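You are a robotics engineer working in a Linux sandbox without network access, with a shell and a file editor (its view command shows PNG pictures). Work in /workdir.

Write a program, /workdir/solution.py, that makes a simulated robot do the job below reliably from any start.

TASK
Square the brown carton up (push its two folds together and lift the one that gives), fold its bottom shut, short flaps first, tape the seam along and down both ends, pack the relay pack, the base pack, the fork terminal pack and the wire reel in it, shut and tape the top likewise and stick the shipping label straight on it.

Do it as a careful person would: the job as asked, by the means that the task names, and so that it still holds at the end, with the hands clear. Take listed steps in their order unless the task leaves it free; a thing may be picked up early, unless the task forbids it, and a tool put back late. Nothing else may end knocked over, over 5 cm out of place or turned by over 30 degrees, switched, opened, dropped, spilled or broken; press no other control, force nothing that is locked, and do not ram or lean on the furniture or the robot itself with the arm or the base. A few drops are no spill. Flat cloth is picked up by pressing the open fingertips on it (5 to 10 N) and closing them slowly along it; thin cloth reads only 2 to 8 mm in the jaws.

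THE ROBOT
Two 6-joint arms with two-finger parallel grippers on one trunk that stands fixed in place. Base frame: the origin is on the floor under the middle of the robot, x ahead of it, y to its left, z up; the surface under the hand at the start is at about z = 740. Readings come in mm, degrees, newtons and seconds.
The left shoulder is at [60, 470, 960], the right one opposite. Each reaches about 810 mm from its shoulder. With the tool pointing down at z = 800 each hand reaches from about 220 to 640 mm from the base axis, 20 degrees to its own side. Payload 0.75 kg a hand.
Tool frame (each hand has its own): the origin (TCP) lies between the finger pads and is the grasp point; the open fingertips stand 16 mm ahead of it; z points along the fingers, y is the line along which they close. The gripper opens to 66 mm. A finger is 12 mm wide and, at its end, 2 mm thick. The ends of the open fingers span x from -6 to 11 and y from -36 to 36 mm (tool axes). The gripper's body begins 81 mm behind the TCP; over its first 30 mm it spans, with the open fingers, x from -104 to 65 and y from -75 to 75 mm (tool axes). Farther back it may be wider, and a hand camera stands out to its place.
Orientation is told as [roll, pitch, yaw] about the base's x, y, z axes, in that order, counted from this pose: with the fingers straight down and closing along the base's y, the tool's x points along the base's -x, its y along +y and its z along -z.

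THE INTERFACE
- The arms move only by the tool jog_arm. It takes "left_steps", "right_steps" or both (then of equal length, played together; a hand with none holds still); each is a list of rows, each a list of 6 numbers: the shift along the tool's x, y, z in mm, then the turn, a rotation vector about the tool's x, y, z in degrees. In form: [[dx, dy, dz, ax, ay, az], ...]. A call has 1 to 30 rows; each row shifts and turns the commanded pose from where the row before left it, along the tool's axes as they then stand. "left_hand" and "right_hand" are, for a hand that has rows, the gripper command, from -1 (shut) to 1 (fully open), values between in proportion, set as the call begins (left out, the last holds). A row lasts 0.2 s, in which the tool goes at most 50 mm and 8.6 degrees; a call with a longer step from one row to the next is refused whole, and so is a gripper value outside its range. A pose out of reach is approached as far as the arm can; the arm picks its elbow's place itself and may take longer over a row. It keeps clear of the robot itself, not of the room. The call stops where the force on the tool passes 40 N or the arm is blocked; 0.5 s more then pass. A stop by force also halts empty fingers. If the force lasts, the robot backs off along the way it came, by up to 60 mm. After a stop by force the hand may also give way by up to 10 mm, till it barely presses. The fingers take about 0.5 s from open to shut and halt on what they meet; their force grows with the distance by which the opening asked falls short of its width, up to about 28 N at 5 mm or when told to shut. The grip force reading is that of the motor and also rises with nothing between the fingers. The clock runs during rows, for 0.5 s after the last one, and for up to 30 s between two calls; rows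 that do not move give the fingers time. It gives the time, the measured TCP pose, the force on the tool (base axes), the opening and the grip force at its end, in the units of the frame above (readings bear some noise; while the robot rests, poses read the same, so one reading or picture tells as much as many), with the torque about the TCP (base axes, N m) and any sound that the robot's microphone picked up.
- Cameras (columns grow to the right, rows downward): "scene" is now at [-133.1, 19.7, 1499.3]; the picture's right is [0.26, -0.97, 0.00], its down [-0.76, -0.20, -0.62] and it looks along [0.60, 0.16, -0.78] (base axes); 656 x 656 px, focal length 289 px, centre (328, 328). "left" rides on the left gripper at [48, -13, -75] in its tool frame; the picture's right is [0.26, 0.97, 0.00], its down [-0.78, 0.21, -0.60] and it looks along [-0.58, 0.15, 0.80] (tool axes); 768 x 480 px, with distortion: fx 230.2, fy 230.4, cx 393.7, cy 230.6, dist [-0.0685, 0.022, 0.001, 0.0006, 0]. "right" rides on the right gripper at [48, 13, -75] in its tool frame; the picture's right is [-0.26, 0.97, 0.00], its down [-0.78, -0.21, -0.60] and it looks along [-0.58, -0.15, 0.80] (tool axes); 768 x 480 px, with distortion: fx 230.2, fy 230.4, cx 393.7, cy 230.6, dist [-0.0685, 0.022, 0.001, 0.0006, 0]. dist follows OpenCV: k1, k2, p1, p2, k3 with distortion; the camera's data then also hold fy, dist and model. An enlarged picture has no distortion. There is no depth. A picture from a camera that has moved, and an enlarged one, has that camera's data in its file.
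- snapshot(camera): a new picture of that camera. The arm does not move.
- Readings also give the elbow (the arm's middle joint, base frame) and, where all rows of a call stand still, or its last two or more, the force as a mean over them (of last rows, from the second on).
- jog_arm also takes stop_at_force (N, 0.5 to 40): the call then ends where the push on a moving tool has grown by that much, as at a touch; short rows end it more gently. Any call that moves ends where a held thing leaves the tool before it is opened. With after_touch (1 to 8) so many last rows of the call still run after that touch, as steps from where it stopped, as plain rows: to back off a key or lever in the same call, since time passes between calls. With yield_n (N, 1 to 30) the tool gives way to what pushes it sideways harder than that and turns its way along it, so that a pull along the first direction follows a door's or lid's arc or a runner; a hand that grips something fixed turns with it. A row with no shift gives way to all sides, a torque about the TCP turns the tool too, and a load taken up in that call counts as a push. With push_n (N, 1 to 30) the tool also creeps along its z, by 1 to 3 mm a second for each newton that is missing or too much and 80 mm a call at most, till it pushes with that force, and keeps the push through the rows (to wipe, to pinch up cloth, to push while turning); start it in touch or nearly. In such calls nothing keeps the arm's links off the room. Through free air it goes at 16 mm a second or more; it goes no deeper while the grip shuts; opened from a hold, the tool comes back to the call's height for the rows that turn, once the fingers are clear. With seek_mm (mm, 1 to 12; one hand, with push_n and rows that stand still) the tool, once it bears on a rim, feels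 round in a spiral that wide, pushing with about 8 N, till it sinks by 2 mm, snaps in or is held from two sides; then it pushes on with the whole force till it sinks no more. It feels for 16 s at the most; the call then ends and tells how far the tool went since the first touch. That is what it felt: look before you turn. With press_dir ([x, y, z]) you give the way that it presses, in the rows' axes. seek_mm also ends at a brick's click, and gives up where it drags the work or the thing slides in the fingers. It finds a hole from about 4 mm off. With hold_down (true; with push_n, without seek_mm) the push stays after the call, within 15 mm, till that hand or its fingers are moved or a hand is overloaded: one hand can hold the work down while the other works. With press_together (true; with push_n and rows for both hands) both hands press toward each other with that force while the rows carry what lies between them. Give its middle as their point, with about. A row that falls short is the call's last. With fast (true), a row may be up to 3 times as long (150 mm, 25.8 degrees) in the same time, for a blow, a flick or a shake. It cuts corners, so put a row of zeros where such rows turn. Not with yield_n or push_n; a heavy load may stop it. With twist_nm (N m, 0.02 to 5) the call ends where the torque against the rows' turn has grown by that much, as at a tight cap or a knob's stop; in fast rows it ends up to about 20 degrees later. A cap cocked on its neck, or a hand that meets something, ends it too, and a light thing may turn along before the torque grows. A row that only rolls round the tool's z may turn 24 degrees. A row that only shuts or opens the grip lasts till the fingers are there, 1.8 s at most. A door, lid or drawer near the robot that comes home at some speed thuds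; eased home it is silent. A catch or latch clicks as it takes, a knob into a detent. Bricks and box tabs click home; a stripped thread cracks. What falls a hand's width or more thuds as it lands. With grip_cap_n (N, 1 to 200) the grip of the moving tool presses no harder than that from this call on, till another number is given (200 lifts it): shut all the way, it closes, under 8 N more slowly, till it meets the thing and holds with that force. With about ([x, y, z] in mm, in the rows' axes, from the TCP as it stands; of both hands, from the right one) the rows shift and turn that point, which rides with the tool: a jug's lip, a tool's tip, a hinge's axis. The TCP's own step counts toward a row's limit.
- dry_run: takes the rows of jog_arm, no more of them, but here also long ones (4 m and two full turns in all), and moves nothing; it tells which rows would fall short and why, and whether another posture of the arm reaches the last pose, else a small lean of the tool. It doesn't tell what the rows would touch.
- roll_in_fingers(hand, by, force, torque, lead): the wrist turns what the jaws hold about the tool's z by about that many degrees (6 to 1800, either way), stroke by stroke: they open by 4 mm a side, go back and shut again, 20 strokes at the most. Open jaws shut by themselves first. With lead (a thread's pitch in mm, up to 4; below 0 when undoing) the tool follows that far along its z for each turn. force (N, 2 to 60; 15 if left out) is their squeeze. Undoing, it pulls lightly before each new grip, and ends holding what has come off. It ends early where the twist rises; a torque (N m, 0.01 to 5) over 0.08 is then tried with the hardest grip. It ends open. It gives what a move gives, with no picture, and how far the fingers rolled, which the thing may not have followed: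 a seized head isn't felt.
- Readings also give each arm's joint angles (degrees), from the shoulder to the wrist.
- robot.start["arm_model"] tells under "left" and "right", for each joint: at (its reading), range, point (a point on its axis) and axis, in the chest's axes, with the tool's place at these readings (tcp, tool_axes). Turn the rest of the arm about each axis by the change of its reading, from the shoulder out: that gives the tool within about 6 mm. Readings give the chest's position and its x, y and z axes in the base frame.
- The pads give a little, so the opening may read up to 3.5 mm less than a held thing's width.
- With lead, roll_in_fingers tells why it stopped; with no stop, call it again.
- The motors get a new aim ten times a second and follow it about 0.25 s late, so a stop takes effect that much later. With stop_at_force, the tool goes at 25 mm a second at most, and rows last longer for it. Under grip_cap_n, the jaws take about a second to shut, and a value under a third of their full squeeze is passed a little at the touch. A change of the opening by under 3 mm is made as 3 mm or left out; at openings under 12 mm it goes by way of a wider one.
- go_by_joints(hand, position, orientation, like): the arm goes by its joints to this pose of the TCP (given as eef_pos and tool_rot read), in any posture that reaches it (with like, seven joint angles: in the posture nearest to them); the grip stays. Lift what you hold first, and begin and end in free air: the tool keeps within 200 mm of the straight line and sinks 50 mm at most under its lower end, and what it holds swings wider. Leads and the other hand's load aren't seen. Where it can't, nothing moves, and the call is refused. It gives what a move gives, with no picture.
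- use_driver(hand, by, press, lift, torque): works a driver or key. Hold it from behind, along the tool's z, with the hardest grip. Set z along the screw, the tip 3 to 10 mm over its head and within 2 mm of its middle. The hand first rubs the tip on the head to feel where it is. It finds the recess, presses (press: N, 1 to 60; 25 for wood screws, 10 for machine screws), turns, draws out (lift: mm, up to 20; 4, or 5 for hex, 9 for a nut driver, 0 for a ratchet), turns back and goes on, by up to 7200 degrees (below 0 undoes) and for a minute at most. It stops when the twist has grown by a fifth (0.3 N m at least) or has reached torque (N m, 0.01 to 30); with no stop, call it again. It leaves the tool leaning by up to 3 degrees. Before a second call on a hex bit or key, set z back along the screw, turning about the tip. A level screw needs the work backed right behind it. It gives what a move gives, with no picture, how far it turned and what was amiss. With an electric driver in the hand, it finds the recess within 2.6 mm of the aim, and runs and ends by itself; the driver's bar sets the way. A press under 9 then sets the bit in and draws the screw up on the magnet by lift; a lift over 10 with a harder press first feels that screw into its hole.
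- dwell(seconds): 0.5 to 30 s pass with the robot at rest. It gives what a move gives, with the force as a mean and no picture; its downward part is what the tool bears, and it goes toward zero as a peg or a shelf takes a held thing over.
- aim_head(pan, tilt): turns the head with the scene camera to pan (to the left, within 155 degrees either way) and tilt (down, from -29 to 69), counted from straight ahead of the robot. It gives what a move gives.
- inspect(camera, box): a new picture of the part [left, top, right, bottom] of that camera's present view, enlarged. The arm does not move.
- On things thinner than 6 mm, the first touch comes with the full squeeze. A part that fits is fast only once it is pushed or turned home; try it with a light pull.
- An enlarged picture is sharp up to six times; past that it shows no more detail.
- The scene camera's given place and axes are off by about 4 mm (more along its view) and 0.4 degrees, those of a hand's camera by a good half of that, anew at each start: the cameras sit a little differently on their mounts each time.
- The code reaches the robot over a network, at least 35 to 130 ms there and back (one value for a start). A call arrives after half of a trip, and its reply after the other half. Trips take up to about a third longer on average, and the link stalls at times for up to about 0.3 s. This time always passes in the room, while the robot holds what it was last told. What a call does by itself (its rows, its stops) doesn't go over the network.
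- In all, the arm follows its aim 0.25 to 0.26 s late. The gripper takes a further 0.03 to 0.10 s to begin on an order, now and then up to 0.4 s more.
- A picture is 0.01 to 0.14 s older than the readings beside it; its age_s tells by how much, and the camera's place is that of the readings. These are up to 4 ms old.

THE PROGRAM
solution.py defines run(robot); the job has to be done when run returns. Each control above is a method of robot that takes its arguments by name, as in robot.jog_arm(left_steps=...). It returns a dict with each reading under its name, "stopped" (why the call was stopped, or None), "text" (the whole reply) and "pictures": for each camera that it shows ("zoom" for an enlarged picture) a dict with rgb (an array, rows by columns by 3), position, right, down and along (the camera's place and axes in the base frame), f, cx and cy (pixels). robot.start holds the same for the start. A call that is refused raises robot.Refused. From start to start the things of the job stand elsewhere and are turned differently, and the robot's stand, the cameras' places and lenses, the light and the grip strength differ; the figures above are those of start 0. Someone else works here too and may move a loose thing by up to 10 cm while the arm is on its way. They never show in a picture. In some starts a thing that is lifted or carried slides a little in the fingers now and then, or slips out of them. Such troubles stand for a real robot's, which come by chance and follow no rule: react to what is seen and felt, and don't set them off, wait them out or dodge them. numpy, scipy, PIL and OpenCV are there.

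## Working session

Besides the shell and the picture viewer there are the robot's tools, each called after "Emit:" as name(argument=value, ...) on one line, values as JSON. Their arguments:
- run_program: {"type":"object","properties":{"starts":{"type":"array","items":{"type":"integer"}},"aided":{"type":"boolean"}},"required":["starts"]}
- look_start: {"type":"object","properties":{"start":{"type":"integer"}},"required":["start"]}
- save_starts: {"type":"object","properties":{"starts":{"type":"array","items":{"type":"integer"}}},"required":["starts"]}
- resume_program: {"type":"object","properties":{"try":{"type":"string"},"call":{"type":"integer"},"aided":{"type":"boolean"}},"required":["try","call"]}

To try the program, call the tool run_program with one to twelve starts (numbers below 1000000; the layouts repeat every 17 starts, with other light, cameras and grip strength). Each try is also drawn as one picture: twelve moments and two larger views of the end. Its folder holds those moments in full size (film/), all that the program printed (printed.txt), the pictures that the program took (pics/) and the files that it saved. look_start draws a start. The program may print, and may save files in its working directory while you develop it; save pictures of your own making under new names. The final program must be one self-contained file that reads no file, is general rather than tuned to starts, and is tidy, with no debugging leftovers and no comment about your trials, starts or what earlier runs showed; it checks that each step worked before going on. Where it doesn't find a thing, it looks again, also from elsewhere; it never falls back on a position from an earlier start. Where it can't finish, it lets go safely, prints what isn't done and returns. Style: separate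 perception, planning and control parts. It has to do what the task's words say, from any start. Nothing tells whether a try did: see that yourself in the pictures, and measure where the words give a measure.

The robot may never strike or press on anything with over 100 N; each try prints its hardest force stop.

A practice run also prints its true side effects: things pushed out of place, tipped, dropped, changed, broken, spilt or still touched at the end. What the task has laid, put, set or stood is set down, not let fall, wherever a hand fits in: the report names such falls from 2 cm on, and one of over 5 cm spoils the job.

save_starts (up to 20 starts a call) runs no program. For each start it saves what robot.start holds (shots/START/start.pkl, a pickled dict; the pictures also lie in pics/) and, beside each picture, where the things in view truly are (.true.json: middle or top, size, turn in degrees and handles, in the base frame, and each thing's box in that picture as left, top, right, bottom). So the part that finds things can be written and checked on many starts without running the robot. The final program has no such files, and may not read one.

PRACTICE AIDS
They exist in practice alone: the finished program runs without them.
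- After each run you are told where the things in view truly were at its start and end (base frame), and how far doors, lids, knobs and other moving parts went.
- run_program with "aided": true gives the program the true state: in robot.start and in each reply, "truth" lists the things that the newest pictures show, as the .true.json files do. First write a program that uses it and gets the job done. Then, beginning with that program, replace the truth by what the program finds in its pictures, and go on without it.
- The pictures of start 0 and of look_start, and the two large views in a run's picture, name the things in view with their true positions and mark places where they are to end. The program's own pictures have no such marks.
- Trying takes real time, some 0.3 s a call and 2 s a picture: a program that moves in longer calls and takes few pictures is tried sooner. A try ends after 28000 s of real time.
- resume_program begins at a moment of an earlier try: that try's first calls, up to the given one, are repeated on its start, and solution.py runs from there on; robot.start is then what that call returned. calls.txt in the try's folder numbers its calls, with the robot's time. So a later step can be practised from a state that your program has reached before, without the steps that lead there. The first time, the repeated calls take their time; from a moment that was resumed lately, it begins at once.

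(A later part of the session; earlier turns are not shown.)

```bash
cd /workdir; cat src/40_planning.py src/42_room.py src/44_carton.py
```

```text
# ----------------------------------------------------------------------------------------------
# Planning: motion
# ----------------------------------------------------------------------------------------------

Press = namedtuple("Press", "pose force")


def pose_of(waypoint):
    return waypoint.pose if isinstance(waypoint, Press) else waypoint


def force_of(waypoint):
    return np.asarray(waypoint.force, float) if isinstance(waypoint, Press) else np.zeros(3)


def lowest_point(pose):
    return place(pose, HAND_BODY)[:, 2].min()


def raised(pose, height):
    return shift(z=max(0, height - lowest_point(pose))) @ pose


def rows_needed(start, end, speed, turn):
    step = step_between(start, end)
    return max(1, math.ceil(length(step[:3]) / speed), math.ceil(length(step[3:]) / turn))


def padded(paths):
    most = max(map(len, paths.values()))
    return {hand: list(path) + [path[-1]] * (most - len(path)) for hand, path in paths.items()}


def smoothed(tracks):
    """Splits rows in which a joint goes far, eases into the end and drops the starting point."""
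    result = {hand: [] for hand in tracks}
    count = max(map(len, tracks.values()))
    for row in range(1, count):
        widest = max(np.abs(track[row][0] - track[row - 1][0]).max() for track in tracks.values())
        shares = np.linspace(0, 1, math.ceil(widest / 12 + 1e-6) + 1)
        if row == count - 1:
            shares = np.insert(shares, -1, 1 - 0.3 * shares[1])
        for hand, track in tracks.items():
            result[hand] += [tuple(before + (after - before) * share
                                   for before, after in zip(track[row - 1], track[row])) for share in shares[1:]]
    return result


def straight_tracks(starts, paths, speed):
    """Joint angles and forces, row by row, that take hands straight from waypoint to waypoint."""
    tracks = {hand: [start] for hand, start in starts.items()}
    for waypoints in zip(*padded(paths).values()):
        legs = {hand: (hand_pose(hand, tracks[hand][-1][0]), within_reach(hand, pose_of(waypoint)))
                for hand, waypoint in zip(paths, waypoints)}
        forces = {hand: (tracks[hand][-1][1], force_of(waypoint)) for hand, waypoint in zip(paths, waypoints)}
        rows = max(*(rows_needed(*leg, speed, min(7, 2 + speed / 3)) for leg in legs.values()),
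                   *(math.ceil(length(after - before) / 3) for before, after in forces.values()))
        for hand, share in itertools.product(paths, np.arange(1, rows + 1) / rows):
            joints = nearest_posture(hand, blend(*legs[hand], share), tracks[hand][-1][0])
            if joint_margin(joints) < min(5, joint_margin(starts[hand][0])):
                raise Setback(f"a joint of the {hand} arm would reach its end")
            tracks[hand].append((joints, forces[hand][0] * (1 - share) + forces[hand][1] * share))
    return smoothed(tracks)


def sweeping_track(hand, start, end, point):
    """The wrist's joints turn evenly, also through the stretched wrist, while a point of the hand goes straight."""
    ends = [place(hand_pose(hand, joints), point) for joints in (start, end)]
    rows = math.ceil(max(np.abs(end - start).max() / 5, length(ends[1] - ends[0]) / 25)) + 2
    track = []
    for joints, wanted in zip(np.linspace(start, end, rows), np.linspace(*ends, rows)):
        for _ in range(8):
            levers, miss = lever_arms(hand, joints, point)[:3], wanted - place(hand_pose(hand, joints), point)
            joints[:3] += np.degrees(np.linalg.solve(levers @ levers.T + 0.002 * np.eye(3), levers @ miss / 1000))
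        track.append((joints, np.zeros(3)))
    return smoothed({hand: track})


def split_long_rows(paths):
    """Divides rows that are longer than the robot allows, for all hands alike."""
    result = {hand: path[:1] for hand, path in paths.items()}
    for row in range(1, max(map(len, paths.values()))):
        parts = max(rows_needed(path[row - 1], path[row], 49, 8.5) for path in paths.values())
        for hand, path in paths.items():
            result[hand] += [blend(path[row - 1], path[row], (part + 1) / parts) for part in range(parts)]
    return result


def path_margin(hand, joints, path):
    """How near the joints come to their ends on a path that is begun in a posture."""
    margin = joint_margin(joints)
    for start, end in itertools.pairwise(map(pose_of, path)):
        rows = rows_needed(start, end, 30, 10)
        for row in range(rows):
            joints = nearest_posture(hand, blend(start, end, (row + 1) / rows), joints)
            margin = min(margin, joint_margin(joints))
    return margin


def best_posture(hand, path):
    return max(postures(hand, pose_of(path[0])), key=lambda joints: min(15, path_margin(hand, joints, path)))


def route_by_parking(start, end):
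    """A route that turns the wrist only in the parked place."""
    route = [start, np.r_[PARKED[:3], start[3:]], np.r_[PARKED[:3], end[3:]], end]
    return [joints for before, joints in itertools.pairwise(route) if length(joints - before) > 0.1]


def route_between(hand, start, end, above):
    """A route in the joints that keeps the hand up."""
    heights = [lowest_point(hand_pose(hand, joints)) for joints in np.linspace(start, end, 16)]
    if min(heights) > min(above, heights[0], heights[-1]) - 10 and start[4] * end[4] > 0 and abs(end - start)[3] < 130:
        return [end]
    return route_by_parking(start, end)


def viewing_postures(hand, mount, target, count):
    """Postures, as unlike each other as may be, in which a hand's camera sees a point past the fingers."""
    sight = mount[:3, :3] @ (0, -sin(20), cos(20))
    eye = inverse(pointing(mount[:3, 3], sight, X))
    options = []
    for x, y, z, roll in itertools.product((220, 330, 440), (20, 170, 320), (1000, 1130), range(0, 360, 30)):
        position = np.array([x, y * SIDE[hand], z])
        pose = pointing(position, target - position, -X) @ rz(roll) @ eye
        body = place(pose, HAND_BODY)
        if 10 < spare_reach(hand, pose) < 300 and body[:, 2].min() > 900 and body[:, 0].max() < 540:
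            options += [joints for joints in postures(hand, pose)
                        if joint_margin(joints) > 15 and abs(joints[4]) > 20 and 290 < length(target - position) < 620]
    chosen = [min(options, key=lambda joints: length(joints - PARKED))]
    weights = np.array([3, 2, 2, 1, 1, 1])
    while len(chosen) < count:
        chosen.append(max(options, key=lambda joints: min(length((joints - other) * weights) for other in chosen)))
    return sorted(chosen, key=lambda joints: (joints[4] < 0, joints[3]))


# ----------------------------------------------------------------------------------------------
# Planning: room on the table
# ----------------------------------------------------------------------------------------------

def fixtures(bench, label, gun):
    """Boxes around what has to stay where it is."""
    gun = gun @ shift(z=-GUN_HEIGHT)
    return [Thing(label @ shift(26), (118, 120, FEEDER_HEIGHT)), Thing(label, (LABEL_LENGTH, LABEL_WIDTH, FEEDER_HEIGHT)),
            Thing(gun @ shift(34, 10), (96, 104, 58)), Thing(gun @ shift(0, -33), (308, 58, 54)),
            Thing(on_table(bench.far + 50, 0, 0), (100, 900, 320)), Thing(on_table(22, 0, 0, 45), (300, 1200, 48))]


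def gaps(points, things):
    """The distance from each point to the nearest thing, below 0 inside one."""
    nearest = np.full(np.shape(points)[:-1], 1000.0)
    for pose, size in things:
        beyond = np.abs(place(inverse(pose), points) - size[2] / 2 * Z) - np.divide(size, 2)
        nearest = np.minimum(nearest, np.linalg.norm(np.maximum(beyond, 0), axis=-1) + np.minimum(beyond.max(-1), 0))
    return nearest


def lattice(*spans, spacing=22):
    return block(*(np.linspace(low, high, math.ceil(abs(high - low) / spacing) + 1) for low, high in spans))


def box_cloud(size):
    return lattice((-size[0] / 2, size[0] / 2), (-size[1] / 2, size[1] / 2), (0, size[2]))


@functools.cache
def hand_cloud(opening):
    fingers = [block((-6 - 0.18 * back, 11 + 0.14 * back), (-1, 1), (-back,)) * (1, opening / 2 + 3 + 0.4 * back, 1)
               for back in range(0, 97, 16)]
    return np.vstack([*fingers, lattice((-25, 25), (-75, 75), (-97, -97), spacing=50), HAND_BODY[4:],
                      block((-78, -52, 45), (-22, 22), (-103,))])


def poses_along(path, spacing=25):
    path = list(map(pose_of, path))
    return path[:1] + [blend(start, end, share) for start, end in itertools.pairwise(path)
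                       for share in np.linspace(0, 1, rows_needed(start, end, spacing, 15) + 1)[1:]]


def clearance(poses, cloud, things):
    return gaps(np.array([place(pose, cloud) for pose in poses]), things).min()


def item_hold(thing, spin, lean, tilt=0):
    """A hand's pose on an item, in the item's frame: leaned about the line of closing, and tilted across it."""
    height = max(thing.size[2] - 6, 24 + 33 * sin(abs(tilt)) / 2)
    return shift(z=height) @ rz(spin) @ rx(tilt) @ ry(180 + lean) @ TIPS_FROM_TCP


def way_in(pose):
    return [shift(z=15) @ pose @ shift(z=-45), pose @ shift(z=-30), pose]


def item_grasps(hand, thing, obstacles, leans=(0, -15, 15, -30, 30, -45, 45), tilts=(0, -10, 10, -20, 20)):
    """The ways for a hand to take an item, as (cost, spin, lean, tilt), the best first."""
    spins = range(0, 360, 30 if thing.size[0] == thing.size[1] else 180)
    options = []
    for spin, lean, tilt in itertools.product(spins, leans, tilts):
        pose = thing.pose @ item_hold(thing, spin, lean, tilt)
        if spare_reach(hand, shift(z=10) @ pose) > 0 and max(map(joint_margin, postures(hand, pose))) > 12:
            room = min(clearance(way_in(pose), hand_cloud(66), obstacles), lowest_point(pose) - TABLE + 6)
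            options.append((abs(lean) / 15 + abs(tilt) / 5 + max(0, 7 - room), spin, lean, tilt))
    return sorted(option for option in options if option[0] < 14)


def aside_merit(x, inner_edge):
    return np.minimum(inner_edge, 290) - 0.04 * x - 2 * np.maximum(0, x - 590)


def places_aside(thing, bench, obstacles):
    """Free places for an item, with room for the fingers, as (merit, pose), the farthest out of the way first."""
    cloud = np.vstack([box_cloud(thing.size), block((-12, 12), (-44, 44), (25,))])
    grid = block(np.arange(bench.near + 36, 600, 6), np.arange(bench.left - 38, -60, -4), (0,))
    options = []
    for yaw in (0, 90):
        half = np.abs(place(rz(yaw), np.divide(thing.size, 2)))
        spots = grid[(grid[:, 0] - half[0] > bench.near + 14) & (grid[:, 1] + half[1] < bench.left - 12)]
        spots = spots[gaps(spots[:, None] + place(on_table(0, 0, yaw), cloud), obstacles).min(1) > 12]
        options += [(aside_merit(x, y - half[1]) - yaw / 9 - y / 100, x, y, yaw) for x, y, _ in spots]
    return [(merit, on_table(*spot)) for merit, *spot in sorted(options, reverse=True)]


def carrying_way(thing, goal, obstacles):
    """The lowest way for an item to another place that clears what stands between."""
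    for height in (18, 58, 95):
        way = [shift(z=height) @ thing.pose, shift(z=height) @ goal]
        if clearance(poses_along(way), box_cloud(np.add(thing.size, (0, 30, 0))), obstacles) > 12:
            break
    return way + [shift(z=8) @ goal, goal]


def plan_setting_aside(thing, bench, others, fixed):
    """The hand, grasp and way that get an item further out of the carton's way, or None if it is well placed."""
    obstacles = others + fixed
    finger_room = [Thing(other.pose, (20, 76, 30)) for other in others]
    needed = aside_merit(thing.pose[0, 3], place(thing.pose, box_cloud(thing.size))[:, 1].min()) + 16
    places = [(merit, goal @ rz(turn)) for merit, goal in places_aside(thing, bench, obstacles + finger_room)
              if merit > needed for turn in (0, 180)]
    if not places:
        return None
    grasps = sorted((cost + 2.5 * (hand == "right"), hand, *angles)
                    for hand in SIDE for cost, *angles in item_grasps(hand, thing, obstacles)[:6])
    plans = []
    for cost, hand, spin, lean, tilt in grasps:
        grasp, hold = thing.pose @ item_hold(thing, spin, lean, tilt), item_hold(thing, spin // 180 * 180, lean)
        held = Thing(thing.pose @ rz(spin % 180), thing.size)
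        goals = (option for option in places if hand == grasps[0][1] and spare_reach(hand, option[1] @ hold) > 12)
        for merit, goal in itertools.islice(goals, 4):
            path = [pose @ hold for pose in carrying_way(held, goal, obstacles)]
            if path_margin(hand, best_posture(hand, [grasp, *path]), [grasp, *path]) > 10:
                plans.append((merit - 5 * cost - length(step_between(grasp, path[-1])[3:]) / 60, hand, grasp, path))
    if not plans and needed < 160:
        raise Setback("no hand can take an item out of the way")
    return max(plans, key=lambda plan: plan[0])[1:] if plans else None


def squaring_place(bench, obstacles):
    """Where the flat carton, the hands at its folds and its overbent walls have the most room."""
    cloud = np.vstack([lattice((-128, 128), (-262, 112), (8, 8)), lattice((-40, 40), (-310, 150), (8, 8)),
                       *(lattice((-125, 125), (y, y), ((y - 110) * 0.55,) * 2) for y in range(130, 250, 20))])
    spots = itertools.product(np.arange(max(310, bench.near + 70), 400, 10), range(-70, 31, 10))
    return on_table(*max(spots, key=lambda spot: min(25, clearance([on_table(*spot, 0)], cloud, obstacles))
                         - length(np.subtract(spot, (bench.near + 125, -10))) / 10), 0)


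def dragging_way(start, goal, obstacles):
    """The flat carton's way to its place, by the detour that keeps it clearest of other things."""
    cloud = lattice((-127, 127), (-261, 111), (8, 8))
    first, last = (np.r_[pose[:2, 3], yaw_of(pose)] for pose in (start, goal))
    ways = [[start, on_table(*(first + (last - first) * shares)), goal]
            for shares in itertools.product((0.5, 1, 0), (0.5, 0.2, 0.8), (0.5, 1, 0))]
    return max(ways, key=lambda way: sum(min(0, clearance([pose], cloud, obstacles) - 15) for pose in poses_along(way)))


# ----------------------------------------------------------------------------------------------
# Planning: handling the carton
# ----------------------------------------------------------------------------------------------

ROLLING_HEIGHT, SQUEEZE = 250, 8


def steps(first, last, most):
    return np.linspace(first, last, max(1, math.ceil(abs(last - first) / most)) + 1)


def from_side(hand, position, slope, camera_side=-Z):
    """A hand that points from its own side toward the other, and down by a slope."""
    return pointing(position, (0, -SIDE[hand] * cos(slope), -sin(slope)), camera_side)


def dragging_path(way):
    """The open right fingertips press on the flat carton's middle and pull against the table's friction."""
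    touch = from_side("right", (0, -75, 9), 75)
    path = [way[0] @ shift(z=25) @ touch, Press(way[0] @ touch, -7 * Z)]
    for start, end in itertools.pairwise(pose @ touch for pose in way):
        travel = (end - start)[:3, 3]
        path += [Press(pose, 3.5 * travel / (length(travel) + 2) - 7 * Z) for pose in (start, end)]
    return path + [way[-1] @ shift(z=25) @ touch]


def fold_point(rise, radius):
    """A point on the way of the fold that gives, in the lying carton's frame."""
    return np.array([0, -HALF_LENGTH - radius * cos(rise), CARD + radius * sin(rise)])


def closing_in_paths(sleeve):
    """Both hands come down beside the flat carton's folds, till they nearly touch the table."""
    stances = {"left": (HALF_LENGTH + 7, 7.5, 42), "right": (-HALF_LENGTH - 2 * HALF_WIDTH - 7, 6.5, 60)}
    return {hand: [sleeve @ from_side(hand, (0, y + SIDE[hand] * out, z + up), slope)
                   for out, up in ((16, 28), (9, 5), (0, 0))] for hand, (y, z, slope) in stances.items()}


def blocking_pose(sleeve):
    return Press(closing_in_paths(sleeve)["left"][-1], -4 * Z)


def lifting_path(sleeve):
    """The right hand pushes its fold toward the other one, and lifts it."""
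    forces = {rise: np.interp(rise, (0, 30, 75), (13, 11, 2)) for rise in (0, *range(5, 76, 10))}
    return [Press(sleeve @ from_side("right", fold_point(rise, 152), 60),
                  (sleeve[:3, 1] * cos(rise / 2) - Z * sin(rise / 2)) * force) for rise, force in forces.items()]


def astride_fold(sleeve, rise, radius=144):
    """The right hand with its fingers on either side of the lifted fold."""
    return sleeve @ from_side("right", fold_point(rise, radius), max(32, 15 + 0.4 * rise), -X)


def raising_path(sleeve, first, last):
    """Near upright the hand bears down, so that the carton does not slide away."""
    return [Press(astride_fold(sleeve, rise), -Z * np.interp(rise, (70, 90, 110, 135), (0, 6, 6, 3)))
            for rise in steps(first, last, 10)]


def squeezing(frame, half_gap, roll, slope, force=0):
    """Both hands' open fingertips on opposite walls, rolled about the line between them."""
    return {hand: Press(frame @ shift(y=side * half_gap) @ rx(side * slope) @ ry(roll) @ from_side(hand, (0, 0, 0), 0),
                        -side * force * frame[:3, 1]) for hand, side in SIDE.items()}


def by_hand(stages):
    return {hand: [stage[hand] for stage in stages] for hand in stages[0]}


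def part_of(paths, first, last=None):
    return {hand: path[first:last] for hand, path in paths.items()}


def rolling_paths(start, goal, half_gap, rolls, slope):
    """The hands come in, squeeze the carton between them, roll it in the air, set it down and go off."""
    high = shift(z=TABLE + ROLLING_HEIGHT - goal[2, 3]) @ goal

    def stage(frame, up, roll, slope, out=0, force=0):
        return squeezing(frame @ shift(z=up), half_gap + out, roll, slope, force)

    coming = [stage(start, 90, rolls[0], slope, 25), stage(start, 0, rolls[0], slope, 14)]
    carrying = [(start, 0, rolls[0], slope), (start, 85, rolls[0], 0), *((high, 0, roll, 0) for roll in steps(*rolls, 45)),
                (goal, 25, rolls[1], 10), (goal, -3, rolls[1], 12)]
    rolling = [stage(*carrying[0]), *(stage(*place, force=SQUEEZE) for place in carrying)]
    going = [stage(goal, up, rolls[1], 12 + up / 8, out) for out, up in ((0, -3), (16, 3), (35, 90))]
    return by_hand(coming), by_hand(rolling), by_hand(going)


def standing_up_paths(sleeve, goal):
    """The fingertips lie one above the other on the short walls, which keeps the carton from folding up."""
    start = sleeve.pose @ shift(*sleeve_middle(sleeve.rise)[:3, 3]) @ shift(z=22)
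    return rolling_paths(start, goal.middle @ rz(90) @ shift(22), HALF_LENGTH + CARD + 1, (-90, 0), 0)


def turning_over_paths(carton, goal):
    return rolling_paths(carton.middle @ shift(z=-24), goal.middle @ shift(z=24), HALF_WIDTH + CARD + 1, (-180, 0), 11)


def short_flap_paths(rim):
    """Both hands push the short flaps in and sink astride the end walls, which bends the flaps far past level."""
    way = ((-52, 95), (-52, 56), (4, 42), (2, 10), (4, -32))
    return {hand: [rim @ from_side(hand, (side * (inward - HALF_LENGTH - CARD / 2), -side * 16, up - SHORT_HINGE_DROP), 77)
                   for inward, up in way] for hand, side in SIDE.items()}


def pinching_long_flaps(carton, up=0, back=0):
    return {hand: within_reach(hand, carton.rim @ shift(0, side * (HALF_WIDTH + CARD / 2), up) @ rx(side * angle)
                               @ pointing((-side * 50, 0, 44 + back), (side * lean, 0, -1), -side * X))
            for (hand, side), angle, lean in zip(SIDE.items(), carton.long_flaps, (0.55, 0.1))}


def carrying_paths(carton, goal):
    """Each hand takes a long flap by its edge; they carry the carton to its goal, and bend the flaps as it asks."""
    spots = np.linspace(spot_of(carton.pose), spot_of(goal.pose), 8)
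    is_there = length(spots[-1] - spots[0]) < 1
    carrying = [pinching_long_flaps(carton._replace(pose=on_table(*spot)), 22) for spot in spots if not is_there]
    bending = [pinching_long_flaps(goal.with_long_flaps(*angles), -2)
               for angles in np.linspace(carton.long_flaps, goal.long_flaps, 6)]
    return by_hand([pinching_long_flaps(carton, back=55), pinching_long_flaps(carton), *carrying, *bending,
                    pinching_long_flaps(goal, back=55)])


def on_long_flap(rim, hand, angle, radius, off, slope, camera_side=-Z):
    """A hand that stands off the outer face of its long flap, at a radius from the hinge."""
    inward, up = radius * sin(angle) - off * cos(angle), radius * cos(angle) + off * sin(angle)
    return rim @ from_side(hand, (0, SIDE[hand] * (HALF_WIDTH + CARD / 2 - inward), up), slope, camera_side)


def long_flap_paths(rim):
    """The right hand folds its flap against the left one as a prop, then clamps that edge while the left one folds."""
    across = rim[:3, 1]
    left = functools.partial(on_long_flap, rim, "left")

    def right(angle, off=2):
        return on_long_flap(rim, "right", angle, 52 + angle / 15, off, 50 + angle / 5, -X) @ shift(y=-33)

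    def push(angle):
        return CREASE_FORCE * cos(angle) * across

    clamp = right(90)
    stages = [(left(0, 95, 60, 25), right(0, 30) @ shift(z=-90)), (left(0, 20, 30, 25), right(0, 20)),
              (left(0, 20, 5, 25), right(0, 4))]
    stages += [(Press(left(0, 20, 4, 25), -push(angle)), Press(right(angle), push(angle) - CREASE_FORCE * sin(angle) * Z))
               for angle in steps(0, 90, 15)]
    stages += [(left(0, radius, off, 25), Press(clamp, -8 * Z)) for radius, off in ((20, 25), (60, 25), (60, 6))]
    stages += [(Press(left(angle, 60 - angle / 15, 4 + angle / 15, 25 + angle / 7), -push(angle) - CREASE_FORCE * sin(angle) * Z),
                Press(clamp, push(angle) - 8 * Z)) for angle in steps(0, 90, 15)]
    return dict(zip(SIDE, zip(*stages)))


def holding_path(rim):
    """The left hand reaches across the seam and comes down on both long flaps."""
    over = [on_long_flap(rim @ shift(-45), "left", 90, radius, off, 18)
            for radius, off in ((106, 90), (106, 58), (95, 30), (90, 12))]
    return [*over[:-1], Press(over[-1], -10 * Z)]
```

```bash
cd /workdir; cat src/46_tape.py src/47_packing.py src/50_control.py src/55_eyes.py
```

```text
# ----------------------------------------------------------------------------------------------
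# Planning: the tape gun
# ----------------------------------------------------------------------------------------------

GUN_WEIGHT, TAIL = 4.2, 48
TapeRun = namedtuple("TapeRun", "far_end first_stretch second_stretch near_end")


def on_gun_handle(lean):
    return shift(-49, -16, -8) @ ry(180 - lean) @ TIPS_FROM_TCP


GUN_TAKEN, GUN_HANGING = on_gun_handle(8), on_gun_handle(35)


def rolling_gun(rim, x, up, trail, y=0):
    """The gun upright with its roller at a place along the seam, and its handle leaned toward the near end."""
    return rim @ shift(x, y, up) @ ry(-trail) @ pointing((0, 0, 0), -Y, -Z) @ shift(*-ROLLER)


def showing_gun(carton):
    return rolling_gun(carton.pose, -10, 200, 0, -190)


def tape_run(rim, hold, force):
    """The roller goes up the far wall, along the seam and down the near wall."""
    end, top = HALF_LENGTH + CARD + ROLLER_RADIUS, CARD / 2 + ROLLER_RADIUS

    def at(x, up, trail):
        return rolling_gun(rim, x, up, trail) @ hold

    def rolling(first, last, push):
        return [first, Press(first, push), Press(last, push)]

    along, down = force * rim[:3, 0], -(force + 1) * Z
    return TapeRun([at(end + 14, 45, 0), at(end + 14, -TAIL, 0), *rolling(at(end, -TAIL, 0), at(end, -6, 0), -along),
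                    at(end + 10, -4, 0), at(end + 5, 40, 0)],
                   [at(108, 40, 58), *rolling(at(108, top - 3, 58), at(35, top - 3, 58), down)],
                   [Press(at(-108, top - 3, 58), down)],
                   [at(-end - 8, 22, 70), at(-end - 8, -6, 70), *rolling(at(-end, -8, 70), at(-end, -TAIL, 70), along),
                    at(-end - 14, 10 - TAIL, 70), at(-end - 10, 50, 65)])


def steadying_path(rim):
    """The left hand leaves the seam and presses beside it, so that the roller does not shift the carton."""
    over = [on_long_flap(rim @ shift(x), "left", 90, radius, off, slope)
            for x, radius, off, slope in ((-45, 85, 30, 22), (0, 30, 30, 30), (0, 30, 11, 30))]
    return [*over[:-1], Press(over[-1], -10 * Z)]


# ----------------------------------------------------------------------------------------------
# Planning: packing
# ----------------------------------------------------------------------------------------------

# Two layers in the middle leave room at the ends for the short flaps to be creased.
Berth = namedtuple("Berth", "position tilt lean")
PACKING = {"relay pack": Berth((33, -6, 5), -5, -8), "base pack": Berth((-35, -6, 5), 5, -8),
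           "fork terminal pack": Berth((0, 26, 42), 0, 0), "wire reel": Berth((0, -36, 42), 0, -12)}


def plan_packing(name, thing, carton, obstacles):
    """The left hand's grasp on an item, and its way from there into the carton."""
    berth = PACKING[name]
    goal = carton.pose @ shift(*berth.position) @ ry(berth.tilt) @ rz(-90)
    over = carton.pose @ shift(berth.position[0] / 2, berth.position[1]) @ rz(-90)
    hold = item_hold(thing, 0, berth.lean)
    for _, spin, lean, _ in item_grasps("left", thing, obstacles, [berth.lean], [0]):
        grasp = thing.pose @ item_hold(thing, spin, lean)
        path = [shift(z=205) @ grasp, shift(z=205) @ over @ hold, shift(z=52) @ goal @ hold, shift(z=8) @ goal @ hold,
                Press(goal @ hold, -2 * Z)]
        if path_margin("left", best_posture("left", [grasp, *path]), [grasp, *path]) > 8:
            return grasp, path
    raise Setback(f"the {name} cannot be taken where it lies")


# ----------------------------------------------------------------------------------------------
# Control
# ----------------------------------------------------------------------------------------------

FRICTION_LAG = np.array([0.2, 0.22, 0.17, 0.12, 0.11, 0.28])
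LAG_PER_TORQUE = 0.067
SAG_PER_TORQUE = np.array([0, 0.161, 0.148, 0.39, 0.43, 0])
JOINT_YIELD = np.degrees(1 / np.array([60, 250, 220, 25, 37, 12]))
PARKED = np.array([-8.0, -25, 105, 0, 85, 0])
HEAD_PAN, HEAD_TILT = -8, 54
FAST, BRISK, SLOW, CREEP = 35, 18, 8, 4


class Arm:
    """What is known of one arm: where it is meant to be, what it was told, and how its readings err."""

    def __init__(self, hand, reading):
        self.hand = hand
        self.offset = np.zeros(6)
        self.trim = np.zeros(6)
        self.contact = np.zeros(3)
        self.load = (0, np.zeros(3))
        self.is_holding = False
        self.update(reading)
        self.adopt_reading()

    def update(self, reading):
        turn = Rotation.from_euler("xyz", reading[f"{self.hand}_tool_rot"], degrees=True).as_matrix()
        self.tcp = make_pose(reading[f"{self.hand}_eef_pos"], turn) @ ry(180)
        self.read_joints = np.delete(reading[f"{self.hand}_joint angles"], 2)
        self.opening = reading[f"{self.hand}_opening"]

    def adopt_reading(self):
        self.goal, self.force, self.sent = self.joints, np.zeros(3), self.tcp

    @property
    def joints(self):
        return self.read_joints + self.offset

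    @property
    def pose(self):
        return hand_pose(self.hand, self.joints)

    @property
    def aim(self):
        return hand_pose(self.hand, self.goal)

    def free_aim(self):
        """The aim, moved along the force to where the hand was held up."""
        way = self.force / max(length(self.force), 1e-9)
        return shift(*way * (way @ (place(self.pose, self.contact) - place(self.aim, self.contact)))) @ self.aim

    def shortfall(self):
        return length(place(self.pose, self.contact) - place(self.free_aim(), self.contact))

    def command(self, joints, force, direction):
        """The TCP pose to ask for, so that the soft joints get to their angles and press with a force."""
        give = JOINT_YIELD * (lever_arms(self.hand, joints, self.contact) @ force
                              + lever_arms(self.hand, joints, self.load[1]) @ Z * self.load[0])
        weight = weight_torques(self.hand, joints)
        lag = (FRICTION_LAG + LAG_PER_TORQUE * np.abs(weight)) * direction
        asked = joints - self.offset + self.trim + give + lag - SAG_PER_TORQUE * weight
        return hand_pose(self.hand, asked) @ inverse(TIPS_FROM_TCP)

    def commands(self, track, start):
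        """The TCP poses for a track of joint angles and forces, ending at rest."""
        poses, direction = [], np.zeros(6)
        for joints, force in track:
            direction = np.clip(direction + (joints - start) / 0.12, -1, 1)
            poses.append(self.command(joints, force, direction))
            start = joints
        return poses + [poses[-1], self.command(*track[-1], 0)]


class Robot:
    """Moves the hands to true poses and takes pictures with true camera poses."""

    def __init__(self, link):
        self.link = link
        self.arms = {hand: Arm(hand, link.start) for hand in SIDE}
        self.lenses = {}
        self.mounts = {}

    def call(self, tool, **arguments):
        reply = getattr(self.link, tool)(**arguments)
        if "left_eef_pos" in reply:
            for arm in self.arms.values():
                arm.update(reply)
        return reply

    def wait(self, seconds):
        self.call("dwell", seconds=seconds)

    def start_cameras(self):
        self.call("aim_head", pan=HEAD_PAN, tilt=HEAD_TILT)
        for name in ("scene", "left", "right"):
            picture = self.call("snapshot", camera=name)["pictures"][name]
            carrier = self.arms[name].tcp @ TIPS_FROM_TCP if name in SIDE else np.eye(4)
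            self.mounts[name] = inverse(carrier) @ camera_pose(picture)
            self.lenses[name] = View(picture, camera_pose(picture))
        self.lenses["scene"].cast = self.lenses["scene"].table_colour()

    def adopt_calibration(self, mounts, offsets, sightings):
        self.mounts = mounts
        for hand, arm in self.arms.items():
            arm.offset, arm.goal = arm.offset + offsets[hand], arm.goal + offsets[hand]
            self.lenses[hand].cast = np.median([view.table_colour() for name, _, view in sightings if name == hand], 0)

    def aim_head(self, pan, tilt):
        lens = self.lenses["scene"]
        correction = inverse(lens.camera) @ self.mounts["scene"]
        self.call("aim_head", pan=pan, tilt=tilt)
        lens.camera = camera_pose(self.call("snapshot", camera="scene")["pictures"]["scene"])
        self.mounts["scene"] = lens.camera @ correction

    @contextlib.contextmanager
    def head_turned(self):
        self.aim_head(HEAD_PAN + 10, HEAD_TILT + 10)
        try:
            yield
        finally:
            self.aim_head(HEAD_PAN, HEAD_TILT)

    def look(self, name, points):
        """An enlarged view, by one camera, of the region that some points span."""
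        camera = (self.arms[name].pose if name in SIDE else np.eye(4)) @ self.mounts[name]
        lens = self.lenses[name]
        pixels = lens.pixels(np.reshape(points, (-1, 3)), camera)
        size = np.array(lens.rgb.shape[1::-1])
        low = np.clip(pixels.min(0), 0, size - 60)
        high = np.clip(pixels.max(0), low + 60, size)
        reply = self.call("inspect", camera=name, box=[int(edge) for edge in (*low, *high)])
        return View(reply["pictures"]["zoom"], camera, lens.cast)

    def follow(self, tracks, grip=None, starts=None, **options):
        """Plays tracks of equal length and returns what was heard on the way."""
        poses = {hand: self.arms[hand].commands(track, starts[hand] if starts else self.arms[hand].goal)
                 for hand, track in tracks.items()}
        for hand, width in (grip or {}).items():
            options[f"{hand}_hand"] = width / 33 - 1
            self.arms[hand].is_holding &= width == 0
        heard = ""
        while any(poses.values()):
            poses = split_long_rows({hand: [self.arms[hand].sent, *path] for hand, path in poses.items()})
            rows = {f"{hand}_steps": [step_between(*pair).tolist() for pair in itertools.pairwise(path[:31])]
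                    for hand, path in poses.items()}
            reply = self.call("jog_arm", **rows, **options)
            for hand, path in poses.items():
                self.arms[hand].sent = path[:31][-1]
            played = self.check_reply(reply, tracks)
            poses = {hand: path[played + 1:] for hand, path in poses.items()}
            heard += "".join(line for line in reply["text"].splitlines() if line.startswith("heard"))
        for hand, track in tracks.items():
            self.arms[hand].goal, self.arms[hand].force = track[-1]
        return heard

    def check_reply(self, reply, moved):
        """How many rows were played. Card that slides out of open fingers stops a call too, but does no harm."""
        if reply["stopped"]:
            slid_out = re.search(r"row (\d+).*held thing left", reply["stopped"])
            if slid_out and not any(self.arms[hand].is_holding for hand in moved):
                for arm in self.arms.values():
                    arm.sent = arm.tcp
                return int(slid_out[1]) - 1
            for arm in self.arms.values():
                arm.adopt_reading()
            raise Setback("something slipped from the fingers" if slid_out else "a hand met something in its way")
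        if "out of reach" in reply["text"]:
            for hand in moved:
                self.arms[hand].adopt_reading()
            raise Setback("a hand fell short of its way")
        return 30

    def move(self, paths, speed=BRISK, grip=None):
        """Moves hands together in straight lines through their waypoints, by `speed` mm a row."""
        starts = {hand: (self.arms[hand].goal, self.arms[hand].force) for hand in paths}
        return self.follow(straight_tracks(starts, paths, speed), grip)

    def sweep(self, hand, joints):
        """Takes a loaded hand gently to another posture, with its point of contact on a straight line."""
        arm = self.arms[hand]
        self.follow(sweeping_track(hand, arm.goal, joints, arm.contact))
        if np.abs(arm.joints - arm.goal).max() > 40:
            arm.adopt_reading()
            raise Setback(f"the {hand} wrist did not turn as planned")

    def leave(self, paths, speed=BRISK, grip=None):
        """Moves hands off what they pressed on, dropping the trim that the load called for."""
        for hand in paths:
            self.arms[hand].trim = np.zeros(6)
        self.move(paths, speed, grip)

    def swing(self, hand, route, splits=2):
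        """Moves a hand through sets of joint angles, in smaller steps where a step is refused."""
        arm = self.arms[hand]
        for joints in route:
            arm.trim, arm.force = np.zeros(6), np.zeros(3)
            tcp = arm.command(joints, arm.force, 0)
            turn = Rotation.from_matrix((tcp @ ry(180))[:3, :3]).as_euler("xyz", degrees=True)
            try:
                reply = self.call("go_by_joints", hand=hand, position=tcp[:3, 3].tolist(), orientation=turn.tolist(),
                                  like=np.insert(joints - arm.offset, 2, 0).tolist())
            except self.link.Refused as refusal:
                if not splits:
                    raise Setback(f"the {hand} arm cannot take up its posture") from refusal
                self.swing(hand, [(arm.goal + joints) / 2, joints], splits - 1)
            else:
                arm.goal, arm.sent = joints, tcp
                self.check_reply(reply, [hand])

    def settle(self, *hands, tolerance=1.5):
        """Trims away what hands have fallen short by, but not along the way in which they press."""
        for _ in range(4):
            arms = [arm for arm in map(self.arms.get, hands) if arm.shortfall() > tolerance]
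            if not arms:
                return
            for arm in arms:
                wanted = nearest_posture(arm.hand, arm.free_aim(), arm.goal)
                arm.trim = np.clip(arm.trim + 0.7 * (wanted - arm.joints), -4, 4)
            self.follow({arm.hand: [(arm.goal, arm.force)] for arm in arms},
                        starts={arm.hand: arm.joints for arm in arms})

    def grip(self, widths, squeeze=200):
        tracks = {hand: [(self.arms[hand].goal, self.arms[hand].force)] * (2 if squeeze > 30 else 7)
                  for hand in widths}
        self.follow(tracks, widths, grip_cap_n=squeeze)

    def take(self, hand, what, width, squeeze=200, tolerance=8):
        self.grip({hand: 0}, squeeze)
        if abs(self.arms[hand].opening - width) > tolerance:
            raise Setback(f"the {what} is not between the fingers")
        self.arms[hand].is_holding = True

    def approach(self, paths, above):
        """Swings hands to over the start of their paths, in postures that suit the whole of them."""
        for hand, path in paths.items():
            joints = best_posture(hand, [raised(pose_of(path[0]), above), *path])
            self.swing(hand, route_between(hand, self.arms[hand].goal, joints, above))

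    def lift(self, hands, above, speed=BRISK):
        self.move({hand: [raised(self.arms[hand].aim, above)] for hand in hands}, speed)

    def park(self, *hands):
        """Swings raised hands out of the scene camera's way."""
        for hand in hands or SIDE:
            if length(self.arms[hand].goal - PARKED) > 12:
                self.swing(hand, route_by_parking(self.arms[hand].goal, PARKED))

    def let_go(self, above):
        """Opens the hands, draws them back and up, and parks them, as far as each of these can be done."""
        for hand, arm in self.arms.items():
            for back, up in ((25, 10), (0, 30), (50, 0)):
                with contextlib.suppress(Setback):
                    if lowest_point(arm.aim) < above:
                        self.grip({hand: min(66, arm.opening + 20)})
                        clear = shift(z=up) @ arm.aim @ shift(z=-back)
                        self.move({hand: [clear, raised(clear, above)]})
                    self.park(hand)
                    break


class Eyes:
    """Takes the pictures in which things are found, and looks again from elsewhere where one is missed."""

    WHOLE_TABLE = block((200, 760), (-820, 520), (TABLE,))

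    def __init__(self, robot):
        self.robot = robot

    def overview(self):
        return self.robot.look("scene", self.WHOLE_TABLE)

    def close_up(self, pose, shape, margin):
        points = place(pose, np.reshape(shape, (-1, 3)))
        return self.robot.look("scene", points[:, None] + block((-margin, margin), (-margin, margin), (0,)))

    def find(self, fit, spot, expected):
        """Fits a thing where it is expected, else where it is spotted, at last with the head turned."""
        if expected is not None:
            with contextlib.suppress(Setback):
                return fit(expected)
        with contextlib.suppress(Setback):
            return fit(spot(self.overview()))
        with self.robot.head_turned():
            return fit(spot(self.overview()))

    def item(self, name, gun, expected=None):
        item = ITEMS[name]
        return self.find(lambda pose: fit_item(self.close_up(pose, 20 * Z, 85), item, pose),
                         lambda view: spot_item(view, item, gun), expected)

    def fed_label(self, expected=None):
        return self.find(lambda pose: fit_fed_label(self.close_up(pose, FEEDER, 55), pose), spot_feeder, expected)

    def lying_gun(self, expected=None):
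        return self.find(lambda pose: fit_lying_gun(self.close_up(pose, GUN, 50), pose), spot_gun, expected)

    def sleeve(self, expected=None):
        return self.find(lambda rough: fit_sleeve(self.close_up(rough.pose, sleeve_shape(rough.rise), 60), rough),
                         spot_sleeve, expected)

    def carton(self, expected):
        return self.find(lambda rough: fit_carton(self.close_up(np.eye(4), rough.bodies(), 60), rough),
                         lambda view: spot_carton(view, expected), expected)
```

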